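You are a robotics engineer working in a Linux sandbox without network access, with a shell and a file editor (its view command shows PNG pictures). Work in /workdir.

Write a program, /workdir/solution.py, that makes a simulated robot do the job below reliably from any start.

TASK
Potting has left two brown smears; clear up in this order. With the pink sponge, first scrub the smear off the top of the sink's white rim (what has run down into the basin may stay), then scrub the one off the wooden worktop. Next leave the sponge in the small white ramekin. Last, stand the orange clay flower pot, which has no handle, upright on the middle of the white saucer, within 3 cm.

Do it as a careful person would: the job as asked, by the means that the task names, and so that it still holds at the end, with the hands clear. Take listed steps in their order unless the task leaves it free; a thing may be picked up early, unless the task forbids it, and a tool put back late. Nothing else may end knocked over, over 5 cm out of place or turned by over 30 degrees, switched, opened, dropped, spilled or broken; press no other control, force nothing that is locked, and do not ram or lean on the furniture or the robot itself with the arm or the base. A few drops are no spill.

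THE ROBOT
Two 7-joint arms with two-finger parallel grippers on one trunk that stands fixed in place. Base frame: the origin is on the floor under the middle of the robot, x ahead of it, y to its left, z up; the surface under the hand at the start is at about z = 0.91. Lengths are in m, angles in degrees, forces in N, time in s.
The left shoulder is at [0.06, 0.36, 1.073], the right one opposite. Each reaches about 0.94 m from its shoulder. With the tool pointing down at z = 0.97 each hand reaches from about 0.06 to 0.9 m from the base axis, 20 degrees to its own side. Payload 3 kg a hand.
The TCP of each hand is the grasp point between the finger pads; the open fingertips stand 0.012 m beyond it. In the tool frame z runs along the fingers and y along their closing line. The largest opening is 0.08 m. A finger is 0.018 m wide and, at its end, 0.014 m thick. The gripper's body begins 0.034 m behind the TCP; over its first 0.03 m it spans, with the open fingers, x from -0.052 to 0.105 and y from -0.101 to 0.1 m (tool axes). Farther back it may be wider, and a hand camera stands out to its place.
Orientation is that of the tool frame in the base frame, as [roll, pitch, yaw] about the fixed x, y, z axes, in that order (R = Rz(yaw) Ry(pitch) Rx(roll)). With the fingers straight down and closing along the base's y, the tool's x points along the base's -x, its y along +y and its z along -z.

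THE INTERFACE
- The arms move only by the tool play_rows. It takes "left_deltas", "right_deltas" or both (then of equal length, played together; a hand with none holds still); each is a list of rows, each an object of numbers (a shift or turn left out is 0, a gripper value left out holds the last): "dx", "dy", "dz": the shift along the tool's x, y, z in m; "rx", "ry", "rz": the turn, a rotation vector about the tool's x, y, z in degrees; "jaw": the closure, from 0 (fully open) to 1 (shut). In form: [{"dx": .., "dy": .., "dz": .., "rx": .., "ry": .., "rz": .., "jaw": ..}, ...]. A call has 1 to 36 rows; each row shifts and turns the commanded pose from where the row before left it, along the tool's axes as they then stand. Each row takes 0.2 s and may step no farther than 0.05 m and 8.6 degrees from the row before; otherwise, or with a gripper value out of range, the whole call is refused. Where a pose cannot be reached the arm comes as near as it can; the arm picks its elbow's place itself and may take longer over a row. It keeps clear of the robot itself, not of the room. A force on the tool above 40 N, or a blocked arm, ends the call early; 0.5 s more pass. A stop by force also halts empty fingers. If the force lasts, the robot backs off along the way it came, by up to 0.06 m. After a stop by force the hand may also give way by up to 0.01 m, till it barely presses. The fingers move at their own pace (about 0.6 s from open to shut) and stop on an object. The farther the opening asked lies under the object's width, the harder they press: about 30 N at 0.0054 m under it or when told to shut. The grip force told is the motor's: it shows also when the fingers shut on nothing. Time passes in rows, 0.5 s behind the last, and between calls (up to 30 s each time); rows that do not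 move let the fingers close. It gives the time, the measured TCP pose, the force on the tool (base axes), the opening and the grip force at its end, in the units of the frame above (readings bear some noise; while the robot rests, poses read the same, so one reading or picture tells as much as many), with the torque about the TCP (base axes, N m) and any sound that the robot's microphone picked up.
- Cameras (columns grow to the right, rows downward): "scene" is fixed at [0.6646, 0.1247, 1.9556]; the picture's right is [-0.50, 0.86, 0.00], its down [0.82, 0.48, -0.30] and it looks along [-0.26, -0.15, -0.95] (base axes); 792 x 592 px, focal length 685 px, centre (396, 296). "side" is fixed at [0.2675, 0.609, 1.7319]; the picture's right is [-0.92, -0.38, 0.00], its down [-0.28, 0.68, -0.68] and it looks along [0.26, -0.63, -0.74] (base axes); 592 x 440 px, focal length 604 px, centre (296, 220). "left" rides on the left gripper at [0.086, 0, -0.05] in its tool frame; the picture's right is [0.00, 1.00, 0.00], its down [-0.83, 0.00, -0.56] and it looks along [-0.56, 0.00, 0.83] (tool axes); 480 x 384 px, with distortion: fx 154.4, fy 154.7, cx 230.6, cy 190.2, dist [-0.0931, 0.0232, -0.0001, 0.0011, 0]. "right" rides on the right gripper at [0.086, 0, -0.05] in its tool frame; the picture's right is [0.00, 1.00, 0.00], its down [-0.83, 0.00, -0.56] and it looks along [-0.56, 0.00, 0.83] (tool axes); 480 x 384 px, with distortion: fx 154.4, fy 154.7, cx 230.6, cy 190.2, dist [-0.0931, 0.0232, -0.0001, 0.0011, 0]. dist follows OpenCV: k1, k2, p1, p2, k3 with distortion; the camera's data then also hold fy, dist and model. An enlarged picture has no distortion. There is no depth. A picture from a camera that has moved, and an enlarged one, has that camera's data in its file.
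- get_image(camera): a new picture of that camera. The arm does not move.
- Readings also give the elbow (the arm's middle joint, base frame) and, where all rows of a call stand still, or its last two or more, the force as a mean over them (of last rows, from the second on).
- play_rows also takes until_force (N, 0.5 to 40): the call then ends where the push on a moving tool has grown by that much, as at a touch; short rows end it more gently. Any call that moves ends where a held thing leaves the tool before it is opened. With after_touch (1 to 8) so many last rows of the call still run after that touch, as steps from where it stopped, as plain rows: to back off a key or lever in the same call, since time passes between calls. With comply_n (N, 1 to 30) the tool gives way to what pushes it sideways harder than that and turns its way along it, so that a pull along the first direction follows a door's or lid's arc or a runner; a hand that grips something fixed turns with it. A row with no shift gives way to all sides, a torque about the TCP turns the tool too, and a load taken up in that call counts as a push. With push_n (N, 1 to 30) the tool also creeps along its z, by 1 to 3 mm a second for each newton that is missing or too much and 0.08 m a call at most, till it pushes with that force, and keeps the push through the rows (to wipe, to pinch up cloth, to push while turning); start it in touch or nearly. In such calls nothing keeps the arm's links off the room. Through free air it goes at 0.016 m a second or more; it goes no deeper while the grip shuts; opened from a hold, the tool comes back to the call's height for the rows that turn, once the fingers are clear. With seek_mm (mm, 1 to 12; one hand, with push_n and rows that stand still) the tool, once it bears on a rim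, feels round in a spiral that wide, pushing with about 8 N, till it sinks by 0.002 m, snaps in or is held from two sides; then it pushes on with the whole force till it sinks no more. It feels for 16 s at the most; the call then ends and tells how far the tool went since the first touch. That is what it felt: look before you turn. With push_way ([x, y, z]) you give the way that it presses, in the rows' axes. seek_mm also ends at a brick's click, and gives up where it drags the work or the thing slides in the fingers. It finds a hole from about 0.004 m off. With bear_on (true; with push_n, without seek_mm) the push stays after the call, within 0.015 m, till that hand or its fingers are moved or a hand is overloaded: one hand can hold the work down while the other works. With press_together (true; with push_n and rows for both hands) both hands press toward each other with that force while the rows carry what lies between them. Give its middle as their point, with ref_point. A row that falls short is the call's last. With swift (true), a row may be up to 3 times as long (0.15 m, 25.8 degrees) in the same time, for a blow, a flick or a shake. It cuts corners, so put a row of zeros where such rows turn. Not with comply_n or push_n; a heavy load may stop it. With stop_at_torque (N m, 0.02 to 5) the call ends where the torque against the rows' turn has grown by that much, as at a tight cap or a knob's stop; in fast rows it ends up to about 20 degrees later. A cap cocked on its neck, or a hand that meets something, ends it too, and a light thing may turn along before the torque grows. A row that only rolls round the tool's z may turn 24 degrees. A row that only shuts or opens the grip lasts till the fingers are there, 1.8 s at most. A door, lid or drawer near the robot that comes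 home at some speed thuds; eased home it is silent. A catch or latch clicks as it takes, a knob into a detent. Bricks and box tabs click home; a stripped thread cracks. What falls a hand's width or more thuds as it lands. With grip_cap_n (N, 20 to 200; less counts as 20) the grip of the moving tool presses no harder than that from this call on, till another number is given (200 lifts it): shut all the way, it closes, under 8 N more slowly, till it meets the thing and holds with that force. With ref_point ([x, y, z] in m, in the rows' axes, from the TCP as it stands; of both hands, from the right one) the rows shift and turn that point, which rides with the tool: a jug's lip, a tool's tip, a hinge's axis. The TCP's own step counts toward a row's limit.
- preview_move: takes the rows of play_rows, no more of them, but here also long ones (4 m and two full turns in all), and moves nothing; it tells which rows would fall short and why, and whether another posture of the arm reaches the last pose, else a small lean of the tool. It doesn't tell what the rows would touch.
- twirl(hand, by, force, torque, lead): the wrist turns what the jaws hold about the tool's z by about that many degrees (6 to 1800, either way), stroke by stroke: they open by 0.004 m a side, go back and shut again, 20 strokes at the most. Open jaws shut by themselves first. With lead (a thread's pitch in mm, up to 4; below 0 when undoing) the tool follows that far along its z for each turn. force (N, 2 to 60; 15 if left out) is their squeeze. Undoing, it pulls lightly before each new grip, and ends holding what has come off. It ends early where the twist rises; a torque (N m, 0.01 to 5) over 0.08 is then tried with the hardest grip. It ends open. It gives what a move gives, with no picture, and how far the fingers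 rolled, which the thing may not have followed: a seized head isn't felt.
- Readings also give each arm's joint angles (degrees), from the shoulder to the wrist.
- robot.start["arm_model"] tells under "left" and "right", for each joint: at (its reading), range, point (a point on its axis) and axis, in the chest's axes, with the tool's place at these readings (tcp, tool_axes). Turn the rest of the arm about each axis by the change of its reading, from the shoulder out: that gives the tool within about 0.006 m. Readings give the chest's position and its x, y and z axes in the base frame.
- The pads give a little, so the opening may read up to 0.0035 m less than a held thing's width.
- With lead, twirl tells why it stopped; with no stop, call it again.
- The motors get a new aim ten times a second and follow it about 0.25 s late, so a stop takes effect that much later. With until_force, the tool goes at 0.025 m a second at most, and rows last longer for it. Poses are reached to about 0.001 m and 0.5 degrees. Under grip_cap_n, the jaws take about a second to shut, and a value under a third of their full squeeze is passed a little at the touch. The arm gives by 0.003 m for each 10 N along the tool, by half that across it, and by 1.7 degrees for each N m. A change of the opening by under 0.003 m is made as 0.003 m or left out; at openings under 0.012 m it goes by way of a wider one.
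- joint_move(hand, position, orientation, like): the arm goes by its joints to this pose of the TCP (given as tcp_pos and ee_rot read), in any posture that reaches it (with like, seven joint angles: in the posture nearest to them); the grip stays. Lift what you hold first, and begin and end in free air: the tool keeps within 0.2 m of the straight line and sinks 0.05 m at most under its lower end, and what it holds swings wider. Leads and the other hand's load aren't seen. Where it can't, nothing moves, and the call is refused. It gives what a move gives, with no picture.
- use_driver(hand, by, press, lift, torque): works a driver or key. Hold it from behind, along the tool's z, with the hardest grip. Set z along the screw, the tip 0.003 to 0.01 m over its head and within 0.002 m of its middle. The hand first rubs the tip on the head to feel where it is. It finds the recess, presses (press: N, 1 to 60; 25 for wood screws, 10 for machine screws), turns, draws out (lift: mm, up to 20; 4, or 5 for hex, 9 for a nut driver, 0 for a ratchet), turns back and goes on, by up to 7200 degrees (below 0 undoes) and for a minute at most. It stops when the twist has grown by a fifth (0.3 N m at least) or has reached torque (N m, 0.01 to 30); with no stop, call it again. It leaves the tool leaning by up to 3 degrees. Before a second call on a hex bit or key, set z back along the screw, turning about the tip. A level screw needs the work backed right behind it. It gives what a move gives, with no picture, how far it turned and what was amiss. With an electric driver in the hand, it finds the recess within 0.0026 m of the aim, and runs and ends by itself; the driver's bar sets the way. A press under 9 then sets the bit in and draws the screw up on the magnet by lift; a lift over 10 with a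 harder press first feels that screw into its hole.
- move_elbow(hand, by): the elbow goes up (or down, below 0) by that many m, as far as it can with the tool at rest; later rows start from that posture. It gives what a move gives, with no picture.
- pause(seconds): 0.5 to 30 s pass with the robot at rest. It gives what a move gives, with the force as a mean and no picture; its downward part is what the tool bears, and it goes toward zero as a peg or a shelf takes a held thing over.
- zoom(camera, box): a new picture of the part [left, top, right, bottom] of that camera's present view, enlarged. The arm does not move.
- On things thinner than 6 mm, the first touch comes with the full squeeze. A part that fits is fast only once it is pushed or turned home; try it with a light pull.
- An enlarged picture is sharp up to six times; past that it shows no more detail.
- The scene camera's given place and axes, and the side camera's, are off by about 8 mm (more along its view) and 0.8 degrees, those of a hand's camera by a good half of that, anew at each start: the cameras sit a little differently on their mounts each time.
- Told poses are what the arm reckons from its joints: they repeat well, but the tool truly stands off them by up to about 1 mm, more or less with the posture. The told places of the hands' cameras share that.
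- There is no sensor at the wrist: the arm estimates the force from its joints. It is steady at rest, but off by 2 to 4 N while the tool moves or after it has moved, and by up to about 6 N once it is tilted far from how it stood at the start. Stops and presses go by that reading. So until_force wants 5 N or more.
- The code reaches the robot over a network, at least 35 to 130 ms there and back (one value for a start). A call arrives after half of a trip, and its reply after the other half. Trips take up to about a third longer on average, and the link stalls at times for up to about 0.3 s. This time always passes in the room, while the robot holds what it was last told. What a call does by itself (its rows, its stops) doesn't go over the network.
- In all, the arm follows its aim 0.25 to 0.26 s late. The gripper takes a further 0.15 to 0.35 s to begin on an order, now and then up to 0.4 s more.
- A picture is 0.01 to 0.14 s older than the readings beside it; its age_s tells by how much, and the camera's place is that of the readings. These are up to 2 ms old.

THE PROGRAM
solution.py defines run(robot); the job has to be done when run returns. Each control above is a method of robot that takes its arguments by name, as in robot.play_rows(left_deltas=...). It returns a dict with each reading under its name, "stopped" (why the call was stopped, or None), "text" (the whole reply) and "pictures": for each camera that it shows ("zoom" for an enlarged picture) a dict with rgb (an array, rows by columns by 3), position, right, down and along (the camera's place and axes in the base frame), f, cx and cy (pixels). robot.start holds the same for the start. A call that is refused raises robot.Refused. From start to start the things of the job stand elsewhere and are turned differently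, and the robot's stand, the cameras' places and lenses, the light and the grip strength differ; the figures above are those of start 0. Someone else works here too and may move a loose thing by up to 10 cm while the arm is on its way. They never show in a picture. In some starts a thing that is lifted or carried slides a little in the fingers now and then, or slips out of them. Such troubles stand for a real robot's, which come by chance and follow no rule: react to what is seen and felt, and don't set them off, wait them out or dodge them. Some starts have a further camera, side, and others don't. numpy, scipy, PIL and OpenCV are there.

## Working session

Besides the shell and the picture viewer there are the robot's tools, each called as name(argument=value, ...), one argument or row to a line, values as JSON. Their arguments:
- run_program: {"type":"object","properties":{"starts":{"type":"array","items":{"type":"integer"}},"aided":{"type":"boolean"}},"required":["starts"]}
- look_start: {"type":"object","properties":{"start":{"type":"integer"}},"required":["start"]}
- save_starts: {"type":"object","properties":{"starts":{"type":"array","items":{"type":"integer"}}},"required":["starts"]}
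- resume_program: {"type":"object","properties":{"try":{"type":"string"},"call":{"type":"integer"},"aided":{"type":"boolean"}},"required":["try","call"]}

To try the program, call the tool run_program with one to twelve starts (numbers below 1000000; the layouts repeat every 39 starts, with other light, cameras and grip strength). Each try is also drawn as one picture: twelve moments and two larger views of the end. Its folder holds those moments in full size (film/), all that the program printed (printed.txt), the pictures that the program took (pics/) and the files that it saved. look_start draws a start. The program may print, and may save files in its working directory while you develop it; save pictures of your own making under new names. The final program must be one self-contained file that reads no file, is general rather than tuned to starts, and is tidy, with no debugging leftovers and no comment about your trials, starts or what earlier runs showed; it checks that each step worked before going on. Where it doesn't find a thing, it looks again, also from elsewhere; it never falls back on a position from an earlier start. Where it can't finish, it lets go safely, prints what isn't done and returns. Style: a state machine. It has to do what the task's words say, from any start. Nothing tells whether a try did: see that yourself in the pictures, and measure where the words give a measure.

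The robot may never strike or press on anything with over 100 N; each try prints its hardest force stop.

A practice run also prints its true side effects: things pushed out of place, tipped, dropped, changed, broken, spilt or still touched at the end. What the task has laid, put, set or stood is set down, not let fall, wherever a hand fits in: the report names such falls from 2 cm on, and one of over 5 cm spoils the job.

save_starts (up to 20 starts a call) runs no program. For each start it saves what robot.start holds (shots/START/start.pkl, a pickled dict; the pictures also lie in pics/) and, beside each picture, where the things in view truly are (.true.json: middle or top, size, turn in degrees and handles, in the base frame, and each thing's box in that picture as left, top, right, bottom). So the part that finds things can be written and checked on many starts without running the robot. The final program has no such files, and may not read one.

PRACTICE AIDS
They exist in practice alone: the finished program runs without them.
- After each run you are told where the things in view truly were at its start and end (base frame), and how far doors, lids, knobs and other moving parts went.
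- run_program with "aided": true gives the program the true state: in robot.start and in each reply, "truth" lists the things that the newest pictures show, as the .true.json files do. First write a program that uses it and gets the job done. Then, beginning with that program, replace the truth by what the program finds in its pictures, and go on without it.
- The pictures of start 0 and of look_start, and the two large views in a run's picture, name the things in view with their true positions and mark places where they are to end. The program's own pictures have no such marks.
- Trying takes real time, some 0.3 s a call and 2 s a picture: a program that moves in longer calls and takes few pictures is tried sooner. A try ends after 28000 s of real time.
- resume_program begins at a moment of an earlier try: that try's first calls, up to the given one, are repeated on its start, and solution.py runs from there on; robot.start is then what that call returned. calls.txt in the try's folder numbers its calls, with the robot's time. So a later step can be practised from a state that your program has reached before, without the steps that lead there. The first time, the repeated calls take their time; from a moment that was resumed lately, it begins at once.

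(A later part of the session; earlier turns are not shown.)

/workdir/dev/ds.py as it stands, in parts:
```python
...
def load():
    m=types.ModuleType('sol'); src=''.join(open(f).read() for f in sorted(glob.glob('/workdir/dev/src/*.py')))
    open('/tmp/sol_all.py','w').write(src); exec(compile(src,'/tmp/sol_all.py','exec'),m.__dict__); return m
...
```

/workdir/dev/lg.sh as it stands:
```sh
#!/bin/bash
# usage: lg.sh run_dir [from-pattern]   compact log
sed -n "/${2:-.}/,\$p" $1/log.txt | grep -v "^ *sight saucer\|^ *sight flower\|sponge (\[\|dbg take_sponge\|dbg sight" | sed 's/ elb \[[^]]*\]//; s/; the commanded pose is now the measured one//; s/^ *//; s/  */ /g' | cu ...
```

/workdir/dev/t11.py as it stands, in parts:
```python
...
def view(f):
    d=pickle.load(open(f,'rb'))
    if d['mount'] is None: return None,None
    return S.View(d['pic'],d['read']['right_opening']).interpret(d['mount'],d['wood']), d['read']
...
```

run_program(
  starts=[33,35,1,2,4,6,7,10,28,9],
  aided=true,
)

```text
start 33: the program ran to its end; ended at 200 s after 150 calls; force stops 0; side effects: none; picture: runs/018_start33/film.png
truly, at the start (base frame, m): pink sponge middle [0.43, -0.02, 0.923]; ramekin middle [0.536, 0.001, 0.933], turned 117.0 degrees; flower pot middle [0.474, -0.135, 0.95], turned 120.0 degrees; saucer middle [0.744, -0.112, 0.92], turned -85.0 degrees; kettle lid middle [0.655, -0.337, 1.125], turned to -0.0 degrees (shut 0.0, open 82.0); red mug middle [0.406, -0.398, 0.956], turned -70.0 degrees; kettle switch middle [0.546, -0.352, 0.948], turned to 0.0 degrees (shut 0.0, open 14.0); tap spout middle [0.762, 0.345, 1.175], turned to 0.0 degrees (shut -50.0, open 50.0); kettle middle [0.645, -0.363, 1.024], turned -110.0 degrees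; long spoon middle [0.41, -0.28, 0.913], turned -82.0 degrees; kettle base middle [0.656, -0.333, 0.921], turned -110.0 degrees; salad spinner lid middle [0.438, -0.64, 1.051], turned to -0.0 degrees (shut 0.0, open 100.0); salad spinner basket middle [0.44, -0.64, 0.968], turned to -0.0 degrees (shut 0.0, open 360.0); cold tap middle [0.83, 0.274, 0.97], turned to 0.0 degrees (shut 0.0, open 90.0)
truly, at the end (base frame, m): pink sponge middle [0.536, 0.0, 0.934]; ramekin middle [0.536, 0.001, 0.933], turned 116.0 degrees; flower pot middle [0.743, -0.112, 0.959], turned 133.0 degrees; saucer middle [0.744, -0.112, 0.92], turned -85.0 degrees; kettle lid middle [0.655, -0.337, 1.125], turned to -0.0 degrees (shut 0.0, open 82.0); long spoon middle [0.41, -0.28, 0.913], turned -82.0 degrees; red mug middle [0.406, -0.398, 0.956], turned -70.0 degrees; kettle switch middle [0.546, -0.352, 0.948], turned to 0.0 degrees (shut 0.0, open 14.0); kettle middle [0.645, -0.363, 1.024], turned -110.0 degrees; kettle base middle [0.656, -0.333, 0.921], turned -110.0 degrees
truly, parts that move: kettle lid turns from 0 (shut) to 82 (open) degrees: -0 at the start, -0 to -0 on the way, -0 at the end; kettle switch turns from 0 (shut) to 14 (open) degrees: 0 at the start, 0 to 0 on the way, 0 at the end; tap spout turns from -50 (shut) to 50 (open) degrees: 0 at the start, 0 to 0 on the way, 0 at the end; salad spinner lid turns from 0 (shut) to 100 (open) degrees: -0 at the start, -0 to -0 on the way, -0 at the end; salad spinner basket turns from 0 (shut) to 360 (open) degrees: -0 at the start, -0 to -0 on the way, -0 at the end; cold tap turns from 0 (shut) to 90 (open) degrees: 0 at the start, 0 to 0 on the way, 0 at the end; kettle socket switch turns from -9 (shut) to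 9 (open) degrees: 9 at the start, 9 to 9 on the way, 9 at the end
done ['POT', 'RIM', 'SPONGE', 'WORKTOP'] visits {'FIND_POT': 2, 'TAKE_POT': 2, 'STAND_POT': 2, 'RECOVER': 2} cpu 8

start 35: the program ran to its end; ended at 212 s after 162 calls; force stops 0; side effects: none; picture: runs/018_start35/film.png
truly, at the start (base frame, m): pink sponge middle [0.38, 0.03, 0.923]; ramekin middle [0.496, 0.047, 0.933], turned 65.0 degrees; flower pot middle [0.449, -0.091, 0.95], turned 125.0 degrees; saucer middle [0.759, -0.025, 0.92], turned 37.0 degrees; kettle lid middle [0.605, -0.287, 1.125], turned to -0.0 degrees (shut 0.0, open 82.0); kettle middle [0.595, -0.313, 1.024], turned -110.0 degrees; tap spout middle [0.712, 0.395, 1.175], turned to 0.0 degrees (shut -50.0, open 50.0); kettle plug middle [0.821, -0.4, 1.114], turned -90.0 degrees; kettle socket switch middle [0.829, -0.426, 1.149], turned to 9.0 degrees (shut -9.0, open 9.0); kettle switch middle [0.496, -0.302, 0.948], turned to 0.0 degrees (shut 0.0, open 14.0); kettle base middle [0.606, -0.283, 0.921], turned -110.0 degrees; sink plug middle [0.78, 0.17, 0.947], turned -90.0 degrees; kettle cord middle [0.787, -0.381, 0.963]; cold tap middle [0.78, 0.324, 0.97], turned to 0.0 degrees (shut 0.0, open 90.0); sugar canister lid middle [0.74, -0.56, 1.055], turned -90.0 degrees; red mug middle [0.356, -0.348, 0.956], turned -70.0 degrees
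truly, at the end (base frame, m): pink sponge middle [0.496, 0.047, 0.933]; ramekin middle [0.496, 0.048, 0.933], turned 65.0 degrees; flower pot middle [0.759, -0.025, 0.959], turned 130.0 degrees; saucer middle [0.76, -0.025, 0.92], turned 36.0 degrees; kettle lid middle [0.605, -0.287, 1.125], turned to -0.0 degrees (shut 0.0, open 82.0); red mug middle [0.356, -0.348, 0.956], turned -70.0 degrees; kettle switch middle [0.496, -0.302, 0.948], turned to 0.0 degrees (shut 0.0, open 14.0); long spoon middle [0.36, -0.23, 0.913], turned -82.0 degrees; kettle middle [0.595, -0.313, 1.024], turned -110.0 degrees; kettle base middle [0.606, -0.283, 0.921], turned -110.0 degrees; tap spout middle [0.712, 0.395, 1.175], turned to 0.0 degrees (shut -50.0, open 50.0); salad spinner lid middle [0.388, -0.59, 1.051], turned to -0.0 degrees (shut 0.0, open 100.0)
truly, parts that move: kettle lid turns from 0 (shut) to 82 (open) degrees: -0 at the start, -0 to -0 on the way, -0 at the end; tap spout turns from -50 (shut) to 50 (open) degrees: 0 at the start, 0 to 0 on the way, 0 at the end; kettle socket switch turns from -9 (shut) to 9 (open) degrees: 9 at the start, 9 to 9 on the way, 9 at the end; kettle switch turns from 0 (shut) to 14 (open) degrees: 0 at the start, 0 to 0 on the way, 0 at the end; cold tap turns from 0 (shut) to 90 (open) degrees: 0 at the start, 0 to 0 on the way, 0 at the end; salad spinner lid turns from 0 (shut) to 100 (open) degrees: -0 at the start, -0 to -0 on the way, -0 at the end; salad spinner basket turns from 0 (shut) to 360 (open) degrees: -0 at the start, -0 to -0 on the way, -0 at the end
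done ['POT', 'RIM', 'SPONGE', 'WORKTOP'] visits {'FIND_POT': 2, 'TAKE_POT': 3, 'STAND_POT': 3, 'RECOVER': 3} cpu 9

start 1: the program ran to its end; ended at 214 s after 175 calls; force stops 0; side effects: none; picture: runs/018_start1/film.png
truly, at the start (base frame, m): pink sponge middle [0.38, -0.02, 0.923]; ramekin middle [0.503, -0.002, 0.933], turned 3.0 degrees; flower pot middle [0.452, -0.126, 0.95], turned 20.0 degrees; saucer middle [0.726, -0.114, 0.92], turned 0.0 degrees; kettle lid middle [0.605, -0.337, 1.125], turned to -0.0 degrees (shut 0.0, open 82.0); tap spout middle [0.712, 0.345, 1.175], turned to 0.0 degrees (shut -50.0, open 50.0); kettle middle [0.595, -0.363, 1.024], turned -110.0 degrees; kettle switch middle [0.496, -0.352, 0.948], turned to 0.0 degrees (shut 0.0, open 14.0); kettle base middle [0.606, -0.333, 0.921], turned -110.0 degrees; cold tap middle [0.78, 0.274, 0.97], turned to 0.0 degrees (shut 0.0, open 90.0); kettle plug middle [0.821, -0.45, 1.114], turned -90.0 degrees; red mug middle [0.356, -0.397, 0.956], turned -70.0 degrees; sink plug middle [0.78, 0.12, 0.947], turned -90.0 degrees; long spoon middle [0.36, -0.28, 0.913], turned -82.0 degrees; fox planter middle [0.893, 0.087, 1.068], turned -90.0 degrees; vinegar cruet middle [0.913, 0.22, 1.085], turned -90.0 degrees
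truly, at the end (base frame, m): pink sponge middle [0.509, -0.004, 0.933]; ramekin middle [0.509, -0.003, 0.933], turned -1.0 degrees; flower pot middle [0.729, -0.117, 0.959], turned 32.0 degrees; saucer middle [0.73, -0.118, 0.92], turned -7.0 degrees; kettle lid middle [0.605, -0.337, 1.125], turned to -0.0 degrees (shut 0.0, open 82.0); long spoon middle [0.36, -0.28, 0.913], turned -82.0 degrees; kettle switch middle [0.496, -0.352, 0.948], turned to 0.0 degrees (shut 0.0, open 14.0); red mug middle [0.356, -0.397, 0.956], turned -70.0 degrees; kettle middle [0.595, -0.363, 1.024], turned -110.0 degrees; kettle base middle [0.606, -0.333, 0.921], turned -110.0 degrees; tap spout middle [0.712, 0.345, 1.175], turned to 0.0 degrees (shut -50.0, open 50.0)
truly, parts that move: kettle lid turns from 0 (shut) to 82 (open) degrees: -0 at the start, -0 to -0 on the way, -0 at the end; tap spout turns from -50 (shut) to 50 (open) degrees: 0 at the start, 0 to 0 on the way, 0 at the end; kettle switch turns from 0 (shut) to 14 (open) degrees: 0 at the start, 0 to 0 on the way, 0 at the end; cold tap turns from 0 (shut) to 90 (open) degrees: 0 at the start, 0 to 0 on the way, 0 at the end; salad spinner lid turns from 0 (shut) to 100 (open) degrees: -0 at the start, -0 to -0 on the way, -0 at the end
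done ['POT', 'RIM', 'SPONGE', 'WORKTOP'] visits {'LEAVE_SPONGE': 3, 'RECOVER': 3, 'FIND_POT': 2, 'TAKE_POT': 3, 'STAND_POT': 2} cpu 9

start 2: the program ran to its end; ended at 252 s after 202 calls; force stops 0; side effects: none; picture: runs/018_start2/film.png
truly, at the start (base frame, m): pink sponge middle [0.38, -0.02, 0.923]; ramekin middle [0.456, -0.063, 0.933], turned 177.0 degrees; flower pot middle [0.48, -0.17, 0.95], turned -90.0 degrees; saucer middle [0.694, -0.041, 0.92], turned -168.0 degrees; kettle lid middle [0.605, -0.337, 1.125], turned to -0.0 degrees (shut 0.0, open 82.0); kettle middle [0.595, -0.363, 1.024], turned -110.0 degrees; kettle plug middle [0.821, -0.45, 1.114], turned -90.0 degrees; kettle switch middle [0.496, -0.352, 0.948], turned to 0.0 degrees (shut 0.0, open 14.0); kettle socket switch middle [0.829, -0.476, 1.149], turned to 9.0 degrees (shut -9.0, open 9.0); kettle base middle [0.606, -0.333, 0.921], turned -110.0 degrees; kettle cord middle [0.787, -0.431, 0.963]; sugar canister lid middle [0.74, -0.61, 1.055], turned -90.0 degrees; tap spout middle [0.712, 0.345, 1.175], turned to 0.0 degrees (shut -50.0, open 50.0); red mug middle [0.356, -0.398, 0.956], turned -70.0 degrees; long spoon middle [0.36, -0.28, 0.913], turned -82.0 degrees; sugar canister middle [0.74, -0.61, 0.975], turned -90.0 degrees
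truly, at the end (base frame, m): pink sponge middle [0.464, -0.062, 0.934]; ramekin middle [0.464, -0.061, 0.933], turned 176.0 degrees; flower pot middle [0.611, -0.091, 0.963], turned -98.0 degrees; saucer middle [0.695, -0.041, 0.92], turned -168.0 degrees; kettle lid middle [0.605, -0.337, 1.125], turned to -0.0 degrees (shut 0.0, open 82.0); long spoon middle [0.36, -0.28, 0.913], turned -82.0 degrees; kettle switch middle [0.496, -0.352, 0.948], turned to 0.0 degrees (shut 0.0, open 14.0); red mug middle [0.356, -0.398, 0.956], turned -70.0 degrees; kettle middle [0.595, -0.363, 1.024], turned -110.0 degrees; kettle base middle [0.606, -0.333, 0.921], turned -110.0 degrees; tap spout middle [0.712, 0.345, 1.175], turned to 0.0 degrees (shut -50.0, open 50.0)
truly, parts that move: kettle lid turns from 0 (shut) to 82 (open) degrees: -0 at the start, -0 to -0 on the way, -0 at the end; kettle switch turns from 0 (shut) to 14 (open) degrees: 0 at the start, 0 to 0 on the way, 0 at the end; kettle socket switch turns from -9 (shut) to 9 (open) degrees: 9 at the start, 9 to 9 on the way, 9 at the end; tap spout turns from -50 (shut) to 50 (open) degrees: 0 at the start, 0 to 0 on the way, 0 at the end; salad spinner lid turns from 0 (shut) to 100 (open) degrees: -0 at the start, -0 to -0 on the way, -0 at the end; cold tap turns from 0 (shut) to 90 (open) degrees: 0 at the start, 0 to 0 on the way, 0 at the end
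done ['RIM', 'SPONGE', 'WORKTOP'] visits {'TAKE_SPONGE': 2, 'PRESS_SPONGE_IN': 2, 'CHECK_SPONGE': 2, 'FIND_POT': 3, 'TAKE_POT': 9, 'RECOVER': 3} cpu 9

start 4: the program ran to its end; ended at 231 s after 210 calls; force stops 0; side effects: none; picture: runs/018_start4/film.png
truly, at the start (base frame, m): pink sponge middle [0.38, -0.02, 0.923]; ramekin middle [0.485, -0.049, 0.933], turned -164.0 degrees; flower pot middle [0.422, -0.165, 0.95], turned 84.0 degrees; saucer middle [0.691, -0.086, 0.92], turned -96.0 degrees; kettle lid middle [0.605, -0.337, 1.125], turned to -0.0 degrees (shut 0.0, open 82.0); tap spout middle [0.712, 0.345, 1.175], turned to 0.0 degrees (shut -50.0, open 50.0); kettle middle [0.595, -0.363, 1.024], turned -110.0 degrees; kettle switch middle [0.496, -0.352, 0.948], turned to 0.0 degrees (shut 0.0, open 14.0); red mug middle [0.356, -0.397, 0.956], turned -70.0 degrees; cold tap middle [0.78, 0.274, 0.97], turned to 0.0 degrees (shut 0.0, open 90.0); vinegar cruet middle [0.913, 0.22, 1.085], turned -90.0 degrees; long spoon middle [0.36, -0.28, 0.913], turned -82.0 degrees; sink plug middle [0.78, 0.12, 0.947], turned -90.0 degrees; fox planter middle [0.893, 0.087, 1.068], turned -90.0 degrees; kettle base middle [0.606, -0.333, 0.921], turned -110.0 degrees; salad spinner lid middle [0.389, -0.64, 1.051], turned to -0.0 degrees (shut 0.0, open 100.0)
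truly, at the end (base frame, m): pink sponge middle [0.485, -0.05, 0.934]; ramekin middle [0.485, -0.049, 0.933], turned -165.0 degrees; flower pot middle [0.699, -0.087, 0.959], turned 79.0 degrees; saucer middle [0.698, -0.088, 0.92], turned -104.0 degrees; kettle lid middle [0.605, -0.337, 1.125], turned to -0.0 degrees (shut 0.0, open 82.0); long spoon middle [0.36, -0.28, 0.913], turned -82.0 degrees; kettle switch middle [0.496, -0.352, 0.948], turned to 0.0 degrees (shut 0.0, open 14.0); red mug middle [0.356, -0.397, 0.956], turned -70.0 degrees; kettle middle [0.595, -0.363, 1.024], turned -110.0 degrees; kettle base middle [0.606, -0.333, 0.921], turned -110.0 degrees; tap spout middle [0.712, 0.345, 1.175], turned to 0.0 degrees (shut -50.0, open 50.0)
truly, parts that move: kettle lid turns from 0 (shut) to 82 (open) degrees: -0 at the start, -0 to -0 on the way, -0 at the end; tap spout turns from -50 (shut) to 50 (open) degrees: 0 at the start, 0 to 0 on the way, 0 at the end; kettle switch turns from 0 (shut) to 14 (open) degrees: 0 at the start, 0 to 0 on the way, 0 at the end; cold tap turns from 0 (shut) to 90 (open) degrees: 0 at the start, 0 to 0 on the way, 0 at the end; salad spinner lid turns from 0 (shut) to 100 (open) degrees: -0 at the start, -0 to -0 on the way, -0 at the end; kettle socket switch turns from -9 (shut) to 9 (open) degrees: 9 at the start, 9 to 9 on the way, 9 at the end; salad spinner basket turns from 0 (shut) to 360 (open) degrees: -0 at the start, -0 to -0 on the way, -0 at the end
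done ['POT', 'RIM', 'SPONGE', 'WORKTOP'] visits {'FIND_POT': 2, 'TAKE_POT': 4, 'STAND_POT': 7, 'RECOVER': 10} cpu 9

start 6: the program ran to its end; ended at 224 s after 172 calls; force stops 0; side effects: none; picture: runs/018_start6/film.png
truly, at the start (base frame, m): pink sponge middle [0.38, -0.07, 0.923]; ramekin middle [0.5, -0.056, 0.933], turned -125.0 degrees; flower pot middle [0.443, -0.2, 0.95], turned -86.0 degrees; saucer middle [0.692, -0.142, 0.92], turned -82.0 degrees; kettle lid middle [0.605, -0.387, 1.125], turned to -0.0 degrees (shut 0.0, open 82.0); tap spout middle [0.712, 0.295, 1.175], turned to 0.0 degrees (shut -50.0, open 50.0); kettle middle [0.595, -0.413, 1.024], turned -110.0 degrees; kettle switch middle [0.496, -0.402, 0.948], turned to 0.0 degrees (shut 0.0, open 14.0); red mug middle [0.356, -0.447, 0.956], turned -70.0 degrees; long spoon middle [0.36, -0.33, 0.913], turned -82.0 degrees; kettle base middle [0.606, -0.383, 0.921], turned -110.0 degrees; sink plug middle [0.78, 0.07, 0.947], turned -90.0 degrees; fox planter middle [0.893, 0.037, 1.068], turned -90.0 degrees; cold tap middle [0.78, 0.224, 0.97], turned to 0.0 degrees (shut 0.0, open 90.0); vinegar cruet middle [0.913, 0.17, 1.085], turned -90.0 degrees; salad spinner lid middle [0.389, -0.69, 1.051], turned to -0.0 degrees (shut 0.0, open 100.0)
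truly, at the end (base frame, m): pink sponge middle [0.5, -0.056, 0.934]; ramekin middle [0.5, -0.055, 0.933], turned -126.0 degrees; flower pot middle [0.692, -0.141, 0.959], turned -98.0 degrees; saucer middle [0.692, -0.143, 0.92], turned -84.0 degrees; kettle lid middle [0.605, -0.387, 1.125], turned to -0.0 degrees (shut 0.0, open 82.0); long spoon middle [0.36, -0.33, 0.913], turned -82.0 degrees; kettle switch middle [0.496, -0.402, 0.948], turned to 0.0 degrees (shut 0.0, open 14.0); red mug middle [0.356, -0.447, 0.956], turned -70.0 degrees; kettle middle [0.595, -0.413, 1.024], turned -110.0 degrees; kettle base middle [0.606, -0.383, 0.921], turned -110.0 degrees; tap spout middle [0.712, 0.295, 1.175], turned to 0.0 degrees (shut -50.0, open 50.0)
truly, parts that move: kettle lid turns from 0 (shut) to 82 (open) degrees: -0 at the start, -0 to -0 on the way, -0 at the end; tap spout turns from -50 (shut) to 50 (open) degrees: 0 at the start, 0 to 0 on the way, 0 at the end; kettle switch turns from 0 (shut) to 14 (open) degrees: 0 at the start, 0 to 0 on the way, 0 at the end; cold tap turns from 0 (shut) to 90 (open) degrees: 0 at the start, 0 to 0 on the way, 0 at the end; salad spinner lid turns from 0 (shut) to 100 (open) degrees: -0 at the start, -0 to -0 on the way, -0 at the end; kettle socket switch turns from -9 (shut) to 9 (open) degrees: 9 at the start, 9 to 9 on the way, 9 at the end
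done ['POT', 'RIM', 'SPONGE', 'WORKTOP'] visits {'FIND_POT': 2, 'TAKE_POT': 4, 'STAND_POT': 3, 'RECOVER': 3} cpu 9

start 7: the program ran to its end; ended at 187 s after 128 calls; force stops 0; side effects: flower pot was let fall 3 cm into its place; picture: runs/018_start7/film.png
truly, at the start (base frame, m): pink sponge middle [0.38, -0.02, 0.923]; ramekin middle [0.569, 0.001, 0.933], turned 150.0 degrees; flower pot middle [0.48, -0.17, 0.95], turned -90.0 degrees; saucer middle [0.737, -0.128, 0.92], turned 96.0 degrees; kettle lid middle [0.605, -0.337, 1.125], turned to -0.0 degrees (shut 0.0, open 82.0); kettle middle [0.595, -0.363, 1.024], turned -110.0 degrees; tap spout middle [0.712, 0.345, 1.175], turned to 0.0 degrees (shut -50.0, open 50.0); kettle switch middle [0.496, -0.352, 0.948], turned to 0.0 degrees (shut 0.0, open 14.0); kettle base middle [0.606, -0.333, 0.921], turned -110.0 degrees; red mug middle [0.356, -0.397, 0.956], turned -70.0 degrees; kettle plug middle [0.821, -0.45, 1.114], turned -90.0 degrees; kettle socket switch middle [0.829, -0.476, 1.149], turned to 9.0 degrees (shut -9.0, open 9.0); salad spinner lid middle [0.389, -0.64, 1.051], turned to -0.0 degrees (shut 0.0, open 100.0); cold tap middle [0.78, 0.274, 0.97], turned to 0.0 degrees (shut 0.0, open 90.0); long spoon middle [0.36, -0.28, 0.913], turned -82.0 degrees; sink plug middle [0.78, 0.12, 0.947], turned -90.0 degrees
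truly, at the end (base frame, m): pink sponge middle [0.569, 0.001, 0.934]; ramekin middle [0.569, 0.001, 0.933], turned 150.0 degrees; flower pot middle [0.737, -0.127, 0.959], turned -88.0 degrees; saucer middle [0.738, -0.128, 0.92], turned 96.0 degrees; kettle lid middle [0.605, -0.337, 1.125], turned to -0.0 degrees (shut 0.0, open 82.0); long spoon middle [0.36, -0.28, 0.913], turned -82.0 degrees; kettle switch middle [0.496, -0.352, 0.948], turned to 0.0 degrees (shut 0.0, open 14.0); red mug middle [0.356, -0.397, 0.956], turned -70.0 degrees; kettle middle [0.595, -0.363, 1.024], turned -110.0 degrees; kettle base middle [0.606, -0.333, 0.921], turned -110.0 degrees; tap spout middle [0.712, 0.345, 1.175], turned to 0.0 degrees (shut -50.0, open 50.0)
truly, parts that move: kettle lid turns from 0 (shut) to 82 (open) degrees: -0 at the start, -0 to -0 on the way, -0 at the end; tap spout turns from -50 (shut) to 50 (open) degrees: 0 at the start, 0 to 0 on the way, 0 at the end; kettle switch turns from 0 (shut) to 14 (open) degrees: 0 at the start, 0 to 0 on the way, 0 at the end; kettle socket switch turns from -9 (shut) to 9 (open) degrees: 9 at the start, 9 to 9 on the way, 9 at the end; salad spinner lid turns from 0 (shut) to 100 (open) degrees: -0 at the start, -0 to -0 on the way, -0 at the end; cold tap turns from 0 (shut) to 90 (open) degrees: 0 at the start, 0 to 0 on the way, 0 at the end; salad spinner basket turns from 0 (shut) to 360 (open) degrees: -0 at the start, -0 to -0 on the way, -0 at the end
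done ['POT', 'RIM', 'SPONGE', 'WORKTOP'] visits {'FIND_POT': 2, 'STAND_POT': 2, 'RECOVER': 3} cpu 8

start 10: the program ran to its end; ended at 222 s after 186 calls; force stops 0; side effects: none; picture: runs/018_start10/film.png
truly, at the start (base frame, m): pink sponge middle [0.53, -0.07, 0.923]; ramekin middle [0.626, -0.049, 0.933], turned -13.0 degrees; flower pot middle [0.597, -0.169, 0.95], turned -7.0 degrees; saucer middle [0.834, -0.14, 0.92], turned -141.0 degrees; red mug middle [0.506, -0.447, 0.956], turned -70.0 degrees; long spoon middle [0.51, -0.33, 0.913], turned -82.0 degrees; kettle lid middle [0.755, -0.387, 1.125], turned to -0.0 degrees (shut 0.0, open 82.0); kettle switch middle [0.646, -0.402, 0.948], turned to 0.0 degrees (shut 0.0, open 14.0); tap spout middle [0.862, 0.295, 1.175], turned to 0.0 degrees (shut -50.0, open 50.0); kettle middle [0.745, -0.413, 1.024], turned -110.0 degrees; kettle base middle [0.756, -0.383, 0.921], turned -110.0 degrees; salad spinner lid middle [0.539, -0.69, 1.051], turned to -0.0 degrees (shut 0.0, open 100.0); salad spinner basket middle [0.54, -0.69, 0.968], turned to -0.0 degrees (shut 0.0, open 360.0); cold tap middle [0.93, 0.224, 0.97], turned to 0.0 degrees (shut 0.0, open 90.0); sink plug middle [0.93, 0.07, 0.947], turned -90.0 degrees
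truly, at the end (base frame, m): pink sponge middle [0.627, -0.05, 0.934]; ramekin middle [0.627, -0.049, 0.933], turned -14.0 degrees; flower pot middle [0.834, -0.14, 0.959], turned 5.0 degrees; saucer middle [0.835, -0.141, 0.92], turned -143.0 degrees; long spoon middle [0.51, -0.33, 0.913], turned -82.0 degrees; red mug middle [0.506, -0.447, 0.956], turned -70.0 degrees; kettle lid middle [0.755, -0.387, 1.125], turned to -0.0 degrees (shut 0.0, open 82.0); kettle switch middle [0.646, -0.402, 0.948], turned to 0.0 degrees (shut 0.0, open 14.0)
truly, parts that move: kettle lid turns from 0 (shut) to 82 (open) degrees: -0 at the start, -0 to -0 on the way, -0 at the end; kettle switch turns from 0 (shut) to 14 (open) degrees: 0 at the start, 0 to 0 on the way, 0 at the end; tap spout turns from -50 (shut) to 50 (open) degrees: 0 at the start, 0 to 0 on the way, 0 at the end; salad spinner lid turns from 0 (shut) to 100 (open) degrees: -0 at the start, -0 to -0 on the way, -0 at the end; salad spinner basket turns from 0 (shut) to 360 (open) degrees: -0 at the start, -0 to -0 on the way, -0 at the end; cold tap turns from 0 (shut) to 90 (open) degrees: 0 at the start, 0 to 0 on the way, 0 at the end; kettle socket switch turns from -9 (shut) to 9 (open) degrees: 9 at the start, 9 to 9 on the way, 9 at the end
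done ['POT', 'RIM', 'SPONGE', 'WORKTOP'] visits {'TAKE_SPONGE': 2, 'FIND_POT': 2, 'TAKE_POT': 4, 'STAND_POT': 2, 'RECOVER': 2} cpu 9

start 28: the program ran to its end; ended at 247 s after 190 calls; force stops 0; side effects: none; picture: runs/018_start28/film.png
truly, at the start (base frame, m): pink sponge middle [0.43, -0.07, 0.923]; ramekin middle [0.529, -0.078, 0.933], turned -104.0 degrees; flower pot middle [0.59, -0.193, 0.95], turned 177.0 degrees; saucer middle [0.823, -0.141, 0.92], turned -87.0 degrees; kettle lid middle [0.655, -0.387, 1.125], turned to -0.0 degrees (shut 0.0, open 82.0); tap spout middle [0.762, 0.295, 1.175], turned to 0.0 degrees (shut -50.0, open 50.0); kettle middle [0.645, -0.413, 1.024], turned -110.0 degrees; kettle switch middle [0.546, -0.402, 0.948], turned to 0.0 degrees (shut 0.0, open 14.0); red mug middle [0.406, -0.447, 0.956], turned -70.0 degrees; long spoon middle [0.41, -0.33, 0.913], turned -82.0 degrees; kettle base middle [0.656, -0.383, 0.921], turned -110.0 degrees; salad spinner lid middle [0.439, -0.69, 1.051], turned to -0.0 degrees (shut 0.0, open 100.0); kettle plug middle [0.871, -0.5, 1.114], turned -90.0 degrees; kettle socket switch middle [0.879, -0.526, 1.149], turned to 9.0 degrees (shut -9.0, open 9.0); cold tap middle [0.83, 0.224, 0.97], turned to 0.0 degrees (shut 0.0, open 90.0)
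truly, at the end (base frame, m): pink sponge middle [0.529, -0.078, 0.934]; ramekin middle [0.529, -0.078, 0.933], turned -105.0 degrees; flower pot middle [0.823, -0.143, 0.959], turned 158.0 degrees; saucer middle [0.823, -0.144, 0.92], turned -88.0 degrees; kettle lid middle [0.655, -0.387, 1.125], turned to -0.0 degrees (shut 0.0, open 82.0); long spoon middle [0.41, -0.33, 0.913], turned -82.0 degrees; red mug middle [0.406, -0.447, 0.956], turned -70.0 degrees; kettle switch middle [0.546, -0.402, 0.948], turned to 0.0 degrees (shut 0.0, open 14.0); kettle middle [0.645, -0.413, 1.024], turned -110.0 degrees; kettle base middle [0.656, -0.383, 0.921], turned -110.0 degrees
truly, parts that move: kettle lid turns from 0 (shut) to 82 (open) degrees: -0 at the start, -0 to -0 on the way, -0 at the end; tap spout turns from -50 (shut) to 50 (open) degrees: 0 at the start, 0 to 0 on the way, 0 at the end; kettle switch turns from 0 (shut) to 14 (open) degrees: 0 at the start, 0 to 0 on the way, 0 at the end; salad spinner lid turns from 0 (shut) to 100 (open) degrees: -0 at the start, -0 to -0 on the way, -0 at the end; kettle socket switch turns from -9 (shut) to 9 (open) degrees: 9 at the start, 9 to 9 on the way, 9 at the end; cold tap turns from 0 (shut) to 90 (open) degrees: 0 at the start, 0 to 0 on the way, 0 at the end
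done ['POT', 'RIM', 'SPONGE', 'WORKTOP'] visits {'TAKE_SPONGE': 2, 'CHECK_SPONGE': 2, 'RECOVER': 3, 'FIND_AGAIN': 2, 'FIND_POT': 2, 'TAKE_POT': 3, 'STAND_POT': 2} cpu 9

start 9: the program ran to its end; ended at 219 s after 174 calls; force stops 0; side effects: none; picture: runs/018_start9/film.png
truly, at the start (base frame, m): pink sponge middle [0.43, -0.02, 0.923]; ramekin middle [0.526, -0.009, 0.933], turned 72.0 degrees; flower pot middle [0.532, -0.14, 0.95], turned 5.0 degrees; saucer middle [0.721, -0.046, 0.92], turned -96.0 degrees; kettle lid middle [0.655, -0.337, 1.125], turned to -0.0 degrees (shut 0.0, open 82.0); kettle middle [0.645, -0.363, 1.024], turned -110.0 degrees; kettle switch middle [0.546, -0.352, 0.948], turned to 0.0 degrees (shut 0.0, open 14.0); kettle base middle [0.656, -0.333, 0.921], turned -110.0 degrees; long spoon middle [0.41, -0.28, 0.913], turned -82.0 degrees; red mug middle [0.406, -0.397, 0.956], turned -70.0 degrees; tap spout middle [0.762, 0.345, 1.175], turned to 0.0 degrees (shut -50.0, open 50.0); kettle plug middle [0.871, -0.45, 1.114], turned -90.0 degrees; kettle socket switch middle [0.879, -0.476, 1.149], turned to 9.0 degrees (shut -9.0, open 9.0); kettle cord middle [0.837, -0.431, 0.963]; sink plug middle [0.83, 0.12, 0.947], turned -90.0 degrees; cold tap middle [0.83, 0.274, 0.97], turned to 0.0 degrees (shut 0.0, open 90.0)
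truly, at the end (base frame, m): pink sponge middle [0.526, -0.011, 0.934]; ramekin middle [0.526, -0.01, 0.933], turned 72.0 degrees; flower pot middle [0.721, -0.045, 0.959], turned 12.0 degrees; saucer middle [0.721, -0.046, 0.92], turned -96.0 degrees; kettle lid middle [0.655, -0.337, 1.125], turned to -0.0 degrees (shut 0.0, open 82.0); long spoon middle [0.41, -0.28, 0.913], turned -82.0 degrees; red mug middle [0.406, -0.397, 0.956], turned -70.0 degrees; kettle switch middle [0.546, -0.352, 0.948], turned to 0.0 degrees (shut 0.0, open 14.0); kettle middle [0.645, -0.363, 1.024], turned -110.0 degrees; kettle base middle [0.656, -0.333, 0.921], turned -110.0 degrees
truly, parts that move: kettle lid turns from 0 (shut) to 82 (open) degrees: -0 at the start, -0 to -0 on the way, -0 at the end; kettle switch turns from 0 (shut) to 14 (open) degrees: 0 at the start, 0 to 0 on the way, 0 at the end; tap spout turns from -50 (shut) to 50 (open) degrees: 0 at the start, 0 to 0 on the way, 0 at the end; kettle socket switch turns from -9 (shut) to 9 (open) degrees: 9 at the start, 9 to 9 on the way, 9 at the end; cold tap turns from 0 (shut) to 90 (open) degrees: 0 at the start, 0 to 0 on the way, 0 at the end; salad spinner lid turns from 0 (shut) to 100 (open) degrees: -0 at the start, -0 to -0 on the way, -0 at the end; hot tap turns from 0 (shut) to 90 (open) degrees: 0 at the start, 0 to 0 on the way, 0 at the end
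done ['POT', 'RIM', 'SPONGE', 'WORKTOP'] visits {'TAKE_SPONGE': 2, 'FIND_POT': 2, 'TAKE_POT': 2, 'STAND_POT': 3, 'RECOVER': 3} cpu 8
```

```bash
cd /workdir; dev/lg.sh runs/018_start2 FAULT | sed 's/np.float64//g; s/array//g' | head -70
```

```text
FAULT drop [ 0.6112 -0.059 1.028 49.9375 22.0001] 0.0 23.0
190.5 setback: stopped in row 3 (right hand): the held thing left the tool
190.5 RECOVER
pic 35 [0.611, -0.059, 1.038, 49.937, 22.0] op 0.0 gf 23.5 F [-0.9 1.2 1.3] er pot[0.623, -0.085, 0.96] tilt 17 saucer[0.69, -0.044, 0.931] tilt 17
dbg check_load 0.5870927318295739
191.3 setback: the load has slipped out
191.3 RECOVER
192.8 FIND_AGAIN
pic 36 [0.707, -0.08, 1.06, -0.197, -0.3] op 0.0 gf 22.9 F [-0.8 0.3 1.2] 
195.8 FIND_POT
pic 37 [0.706, -0.081, 1.06, -0.1, -0.1] op 0.036 gf 0.1 F [0.3 0. 1. ] 
199.2 TAKE_POT
pic 38 [0.624, -0.042, 1.012, 19.962, 22.4] op 0.0359 gf 0.1 F [-1.9 1.3 6.9] er pot[0.619, -0.087, 0.956] tilt 9 saucer[0.685, -0.046, 0.939] tilt 30
dbg take_pot (([ 0.6279, -0.0852, 0.9176]), ([-0.0106, -0.0017, 0.0076]), ([ 1.0849, -11.0969]), (0.4640453751346322))
205.2 TAKE_POT
STOP stopped in row 6 (right hand): the force on the tool changed by as much as was asked; the commanded pose now lies on the row's line, as far along as the tool got [ 0.6295 -0.0455 1.0295
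210.3 setback: stopped in row 6 (right hand): the force on the tool changed by as much as was asked; the commanded pose now lies on the row's line, as far along as the tool got
210.3 RECOVER
211.7 FIND_POT
pic 39 [0.696, -0.117, 1.06, -30.2, -0.1] op 0.036 gf 0.0 F [-0.7 0.5 1.2] er pot[0.611, -0.091, 0.963] tilt 23 saucer[0.695, -0.041, 0.92]
215.5 TAKE_POT
pic 40 [0.589, -0.06, 1.011, 19.937, 21.8] op 0.036 gf 0.0 F [-1.4 -0.6 1.8] 
dbg take_pot (([ 0.6299, -0.0851, 0.9268]), ([0.0264, 0.0141, 0.0168]), ([ 8.4359, -24.8682]), (0.478904556943724))
222.2 TAKE_POT
pic 41 [0.57, -0.067, 1.011, 49.94, 44.3] op 0.036 gf 0.0 F [-0.6 0.3 3.9] 
dbg take_pot (([ 0.6297, -0.0853, 0.9261]), ([-0.0001, -0.0002, -0.0007]), ([ 7.9398, -23.8449]), (0.7043844280650836))
pic 42 [0.57, -0.067, 0.98, 49.87, 44.3] op 0.036 gf 0.1 F [-1.1 -1.3 4.1] 
dbg take_pot (([ 0.6241, -0.0832, 0.9227]), ([-0.0058, 0.0019, -0.0041]), ([ 8.2378, -16.0412]), (0.4843327282367482))
231.0 TAKE_POT
pic 43 [0.574, -0.066, 1.016, 50.025, 38.5] op 0.036 gf 0.1 F [-0.9 0.9 4.2] 
dbg take_pot (([ 0.6302, -0.0816, 0.9271]), ([0.006 , 0.0015, 0.0044]), ([ 11.5721, -24.839 ]), (0.685374609781377))
235.7 TAKE_POT
pic 44 [0.571, -0.068, 1.012, 50.073, 47.2] op 0.036 gf 0.1 F [-1.1 -0.3 3.7] 
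dbg take_pot (([ 0.6299, -0.0846, 0.9263]), ([-0.0003, -0.003 , -0.0008]), ([ 8.3688, -23.2055]), (0.7187635246474245))
pic 45 [0.57, -0.067, 0.981, 50.037, 46.602] op 0.036 gf 0.0 F [-0.7 -1.6 5.3] 
dbg take_pot (([ 0.6237, -0.0822, 0.9224]), ([-0.0064, -0.0006, -0.0047]), ([ 8.0961, -14.9911]), (0.27731300105309586))
243.2 TAKE_POT
pic 46 [0.579, -0.059, 1.017, 39.9, 38.6] op 0.036 gf 0.0 F [ 0.1 -0.5 3.7] 
dbg take_pot (([ 0.6282, -0.0839, 0.9268]), ([ 0.0044, -0.0016, 0.0044]), ([ 9.728 , -23.1727]), (0.5223242196521058))
248.1 giving up at TAKE_POT
251.7 done: scrub the smear off the sink's rim
251.7 done: scrub the smear off the worktop
251.7 done: leave the sponge in the ramekin
251.7 NOT DONE: stand the flower pot on the saucer
```

```bash
cd /workdir; dev/lg.sh runs/018_start4 FAULT | sed 's/np.float64//g; s/array//g' | grep -v check_load | cut -c1-170 | head -90
```

```text
FAULT drop [ 0.6187 -0.0762 1.0293 19.6 23. ] 0.0 34.9
159.6 setback: stopped in row 2 (right hand): the held thing left the tool
159.6 RECOVER
pic 31 [0.619, -0.076, 1.039, 19.6, 23.0] op 0.0 gf 34.9 F [-1. -1. -2.5] er pot[0.598, -0.125, 0.961] tilt 20
160.4 setback: the load has slipped out
160.4 RECOVER
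161.8 FIND_AGAIN
pic 32 [0.7, -0.108, 1.06, -0.1, 0.1] op 0.0 gf 34.6 F [-0.6 0.7 -1.1] 
164.1 FIND_POT
pic 33 [0.647, -0.1, 1.06, 30.2, 0.0] op 0.0359 gf 0.0 F [ 0.6 -0.6 -0.1] 
167.9 TAKE_POT
pic 34 [0.576, -0.076, 1.015, 19.863, 22.0] op 0.0356 gf 0.1 F [-0.5 3.1 7.3] 
dbg take_pot (([ 0.6199, -0.1294, 0.9209]), ([ 0.0283, -0.0129, 0.0109]), ([ 0.2734, -24.554 ]), (0.813635243049678))
173.4 TAKE_POT
pic 35 [0.572, -0.092, 1.007, 29.831, 43.5] op 0.0359 gf 0.0 F [-0.1 -0.1 -2. ] 
dbg take_pot (([ 0.6106, -0.1215, 0.924 ]), ([-0.0093, 0.0079, 0.0031]), ([ 6.445 , -20.6644]), (1.0401450315360892))
178.2 TAKE_POT
pic 36 [0.566, -0.092, 1.016, 29.831, 43.5] op 0.0359 gf 0.1 F [-1.2 0.1 -1.7] 
dbg take_pot (([ 0.608 , -0.1174, 0.9261]), ([-0.0026, 0.0041, 0.0021]), ([ 9.5095, -21.966 ]), (1.2208588104397697))
pic 37 [0.566, -0.092, 0.985, 30.404, 42.801] op 0.0359 gf 0.2 F [-0.5 0.7 -1.8] 
dbg take_pot (([ 0.6118, -0.1223, 0.9239]), ([ 0.0012, -0.0008, -0.0001]), ([ 6.1052, -22.3867]), (0.4054141877192281))
pic 38 [0.566, -0.092, 0.999, 30.34, 42.802] op 0.0081 gf 45.0 F [ 0.3 0.5 -4. ] er pot[0.596, -0.119, 0.97] tilt 20 saucer[0.698, -0.088, 0.92]
dbg note_hang (([ 0.0242, -0.0376, 0.0673]), ([ 11.5647, -19.5142]), (0.3389142374720284))
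187.0 STAND_POT
pic 39 [0.586, -0.085, 1.022, 30.311, 39.001] op 0.0081 gf 45.2 F [-1.7 0.4 -4.2] er pot[0.615, -0.113, 0.994] tilt 17
dbg note_hang (([ 0.025 , -0.0366, 0.0671]), ([ 9.0281, -16.6118]), (0.22695938317132242))
pic 40 [0.613, -0.075, 1.025, 30.321, 33.501] op 0.0081 gf 45.2 F [-0.5 0. -3.5] er pot[0.639, -0.104, 0.995] tilt 11
dbg note_hang (([ 0.025 , -0.0369, 0.0674]), ([ 6.5844, -11.3009]), (0.18833845699278587))
pic 41 [0.643, -0.066, 1.024, 30.159, 28.101] op 0.0081 gf 45.0 F [-1.1 0. -4.9] er pot[0.666, -0.096, 0.993] tilt 6
dbg note_hang (([ 0.0231, -0.0379, 0.0663]), ([ 1.2942, -15.1675]), (0.7560953604777017))
191.5 setback: the pot has slid in the fingers
191.5 RECOVER
pic 42 [0.642, -0.065, 1.034, 30.153, 28.1] op 0.0081 gf 45.0 F [-0.7 1.1 -3.5] er pot[0.665, -0.096, 1.003] tilt 7
dbg note_hang (([ 0.024 , -0.0366, 0.0668]), ([ 3.5314, -8.6839]), (0.22636472710182928))
192.4 setback: the pot has slid in the fingers
192.4 RECOVER
pic 43 [0.642, -0.065, 1.044, 30.147, 28.1] op 0.0081 gf 44.9 F [-0.4 0. -3.6] er pot[0.665, -0.096, 1.014] tilt 7
dbg note_hang (([ 0.0241, -0.0371, 0.0675]), ([ 3.8134, -7.883 ]), (0.2873992407534958))
193.3 STAND_POT
pic 44 [0.651, -0.062, 1.022, 30.145, 26.5] op 0.0081 gf 45.3 F [-0.9 1.5 -3.1] er pot[0.674, -0.093, 0.991] tilt 5
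dbg note_hang (([ 0.0245, -0.0373, 0.0681]), ([ 2.8897, -6.5408]), (0.23193455181089384))
pic 45 [0.668, -0.057, 1.021, 30.141, 24.4] op 0.0081 gf 45.2 F [-0.5 -0.3 -3. ] er pot[0.689, -0.089, 0.99] tilt 4
dbg note_hang (([ 0.0248, -0.0372, 0.0673]), ([ 1.7442, -3.6566]), (0.24479644745041096))
pic 46 [0.668, -0.057, 1.021, 30.141, 24.4] op 0.0081 gf 45.2 F [-0.5 -0.3 -3. ] 
dbg note_hang (([ 0.0249, -0.0372, 0.0673]), ([ 1.7087, -3.5395]), (0.22343440544942778))
196.0 STAND_POT
pic 47 [0.675, -0.057, 1.021, 30.1, 23.9] op 0.0081 gf 45.4 F [-1.5 -1. -4.3] er pot[0.696, -0.088, 0.99] tilt 4
dbg note_hang (([ 0.0242, -0.037 , 0.0674]), ([ 1.369 , -3.5996]), (0.21414449632175975))
pic 48 [0.682, -0.057, 1.021, 30.159, 24.5] op 0.0081 gf 44.8 F [-0.8 0.4 -3.1] er pot[0.704, -0.089, 0.99] tilt 4
dbg note_hang (([ 0.0247, -0.0376, 0.0679]), ([ 1.477 , -3.9967]), (0.19880850916597084))
pic 49 [0.682, -0.057, 1.021, 30.159, 24.5] op 0.0081 gf 44.8 F [-0.8 0.4 -3.1] 
dbg note_hang (([ 0.0267, -0.0366, 0.0674]), ([2.5171, 2.7354]), (0.571333010952306))
198.6 setback: the pot has slid in the fingers
198.6 RECOVER
pic 50 [0.682, -0.057, 1.03, 30.117, 24.5] op 0.0081 gf 45.3 F [ 0.5 0. -4. ] er pot[0.704, -0.089, 1.0] tilt 4
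dbg note_hang (([ 0.0247, -0.0373, 0.068 ]), ([ 1.8668, -4.0543]), (0.2861914069457321))
199.6 setback: the pot has slid in the fingers
199.6 RECOVER
pic 51 [0.683, -0.057, 1.041, 30.059, 24.5] op 0.0081 gf 45.1 F [-0.5 0.2 -4. ] er pot[0.704, -0.089, 1.01] tilt 4
dbg note_hang (([ 0.0263, -0.0363, 0.0618]), ([-0.1058, -2.8291]), (0.18100978878135984))
200.5 setback: the pot has slid in the fingers
200.5 RECOVER
pic 52 [0.682, -0.057, 1.05, 30.106, 24.301] op 0.0081 gf 44.7 F [-0.1 0.4 -3.2] er pot[0.704, -0.089, 1.019] tilt 5
dbg note_hang (([ 0.0244, -0.0368, 0.0675]), ([ 2.4626, -2.7172]), (0.1665566870227715))
201.3 setback: the pot has slid in the fingers
201.3 RECOVER
pic 53 [0.682, -0.057, 1.061, 30.158, 24.6] op 0.0081 gf 45.5 F [ 0. -0.1 -3.6] er pot[0.704, -0.089, 1.03] tilt 4
dbg note_hang (([ 0.0246, -0.0371, 0.0672]), ([ 1.9943, -3.8065]), (0.2327927249154697))
202.4 STAND_POT
pic 54 [0.682, -0.058, 1.02, 30.158, 24.6] op 0.0081 gf 45.3 F [-1.3 0.3 -3.7] er pot[0.703, -0.089, 0.99] tilt 4
dbg note_hang (([ 0.0241, -0.0378, 0.0679]), ([ 1.5607, -4.6664]), (0.240940609580717))
pic 55 [0.682, -0.058, 1.02, 30.158, 24.6] op 0.0081 gf 45.3 F [-1.3 0.3 -3.7] 
dbg note_hang (([ 0.024 , -0.0377, 0.0681]), ([ 1.5464, -4.7869]), (0.21413138181543076))
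pic 56 [0.68, -0.058, 1.006, 30.258, 24.6] op 0.0081 gf 45.0 F [-0.6 1.2 -2.8] er pot[0.702, -0.089, 0.975] tilt 4
dbg note_hang (([ 0.0238, -0.0381, 0.068 ]), ([ 1.1858, -6.6506]), (0.3948605747466812))
pic 57 [0.68, -0.058, 1.003, 30.258, 24.6] op 0.0081 gf 45.0 F [-0.3 0.8 -3.6] er pot[0.702, -0.089, 0.972] tilt 4
dbg note_hang (([ 0.0238, -0.0382, 0.0681]), ([ 1.1355, -7.3026]), (0.5732503093532881))
STOP stopped in row 11 (right hand): the force on the tool changed by as much as was asked; the commanded pose now lies on the row's line, as far along as the tool got [ 
214.8 CHECK_POT
pic 58 [0.705, -0.152, 1.11, -90.0, -0.1] op 0.0361 gf 0.1 F [ 1. 0. -0.3] er pot[0.699, -0.087, 0.959] tilt 2
pic 59 [0.705, -0.154, 1.03, -89.9, -0.1] op 0.0361 gf 0.2 F [0.4 0.4 0.1] 
pic 60 [0.728, -0.1, 1.13, -29.903, 0.3] op 0.0361 gf 0.1 F [ 0.1 -0.5 -1. ] 
226.4 the pot stands 1 mm off the saucer's middle
231.0 done: scrub the smear off the sink's rim
231.0 done: scrub the smear off the worktop
231.0 done: leave the sponge in the ramekin
231.0 done: stand the flower pot on the saucer
```

```bash
cd /workdir; cat dev/t12.py dev/t11.py; python3 dev/t12.py clay runs/018_start4/v041 runs/018_start4/v048 runs/018_start4/v049 runs/018_start4/v051 runs/018_start4/v057 runs/018_start2/v042; ls -t view | head -3
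```

```text
import sys; sys.path.insert(0,'/workdir/dev')
from t11 import *
import cv2
ims=[]
for f in sys.argv[2:]:
    f='/workdir/runs/%s.pkl'%f.replace('runs/','').replace('.pkl','')
    v,r=view(f)
    im=pickle.load(open(f,'rb'))['pic']['rgb'][:,:,::-1].copy()
    cv2.drawContours(im,cv2.findContours(v.colours[sys.argv[1]].astype(np.uint8),cv2.RETR_LIST,cv2.CHAIN_APPROX_NONE)[0],-1,(0,255,0),1)
    ims.append(cv2.resize(im[140:330,130:340],None,fx=1.2,fy=1.2))
cv2.imwrite('/workdir/view/v.png',np.hstack(ims))
import sys,glob,pickle,numpy as np,types,os
S=types.ModuleType('S'); exec(''.join(open(f).read() for f in sorted(glob.glob('/workdir/dev/src/*.py'))),S.__dict__)
def view(f):
    d=pickle.load(open(f,'rb'))
    if d['mount'] is None: return None,None
    return S.View(d['pic'],d['read']['right_opening']).interpret(d['mount'],d['wood']), d['read']
if __name__=='__main__':
  rng=np.random.default_rng(0)
  for d in sorted(glob.glob('/workdir/runs/01[12]_*')):
    out=[]
    for f in sorted(glob.glob(d+'/v*.pkl')):
        v,r=view(f)
        if v is None: continue
        T={t['name']:np.array(t['centre']) for t in r['truth']}
        if 'ramekin' not in T or T['ramekin'][2]>.934 or S.distance(T['ramekin'],r['right_tcp_pos'])>.01 or r['right_tcp_pos'][2]<.965: continue
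        c,sh=S.fit_round([v],S.RAMEKIN,T['ramekin'][:2])
        wrong=[]
        for k in range(12):
            n=T['ramekin'][:2]+S.heading(k*30)*rng.uniform(.012,.06); c2,s2=S.fit_round([v],S.RAMEKIN,n)
            wrong.append(s2*(S.distance(c2,n)<.004))
        out.append('z%d %.2f e%.1f w%.2f'%(r['right_tcp_pos'][2]*1000-900,sh,S.distance(c,T['ramekin'])*1000,max(wrong)))
    print(d[-7:],' | '.join(out[:5]))
v.png
a.png
m.png
```

View /workdir/view/v.png

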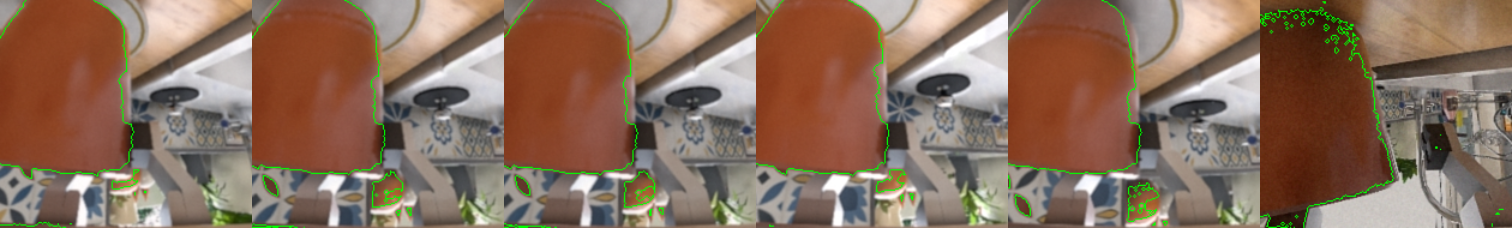

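```bash
cd /workdir; cat > dev/t24.py <<'E'
# overlay: clay outline + fitted pot
import sys; sys.path.insert(0,'/workdir/dev')
from t11 import *
import cv2
from scipy.spatial.transform import Rotation as R
ims=[]
for f in sys.argv[1:]:
    f='/workdir/runs/%s.pkl'%f.replace('runs/','').replace('.pkl','')
    v,r=view(f)
    im=pickle.load(open(f,'rb'))['pic']['rgb'][:,:,::-1].copy()
    mask=(v.colours['clay']&v.open).astype(np.uint8)
    for op in (cv2.MORPH_CLOSE,cv2.MORPH_OPEN): mask=cv2.morphologyEx(mask,op,np.ones((3,3),np.uint8))
    c=max(cv2.findContours(mask,cv2.RETR_EXTERNAL,cv2.CHAIN_APPROX_NONE)[0],key=cv2.contourArea)
    cv2.drawContours(im,[c],-1,(0,255,0),1)
    ims.append(im)
while len(ims)%3: ims.append(ims[0]*0)
cv2.imwrite('/workdir/view/v.png',np.vstack([np.hstack(ims[i:i+3]) for i in range(0,len(ims),3)]))
E
python3 dev/t24.py 018_start4/v041 018_start4/v049 018_start4/v051 018_start4/v057 018_start2/v041 018_start2/v042
```

```text
(no output)
```

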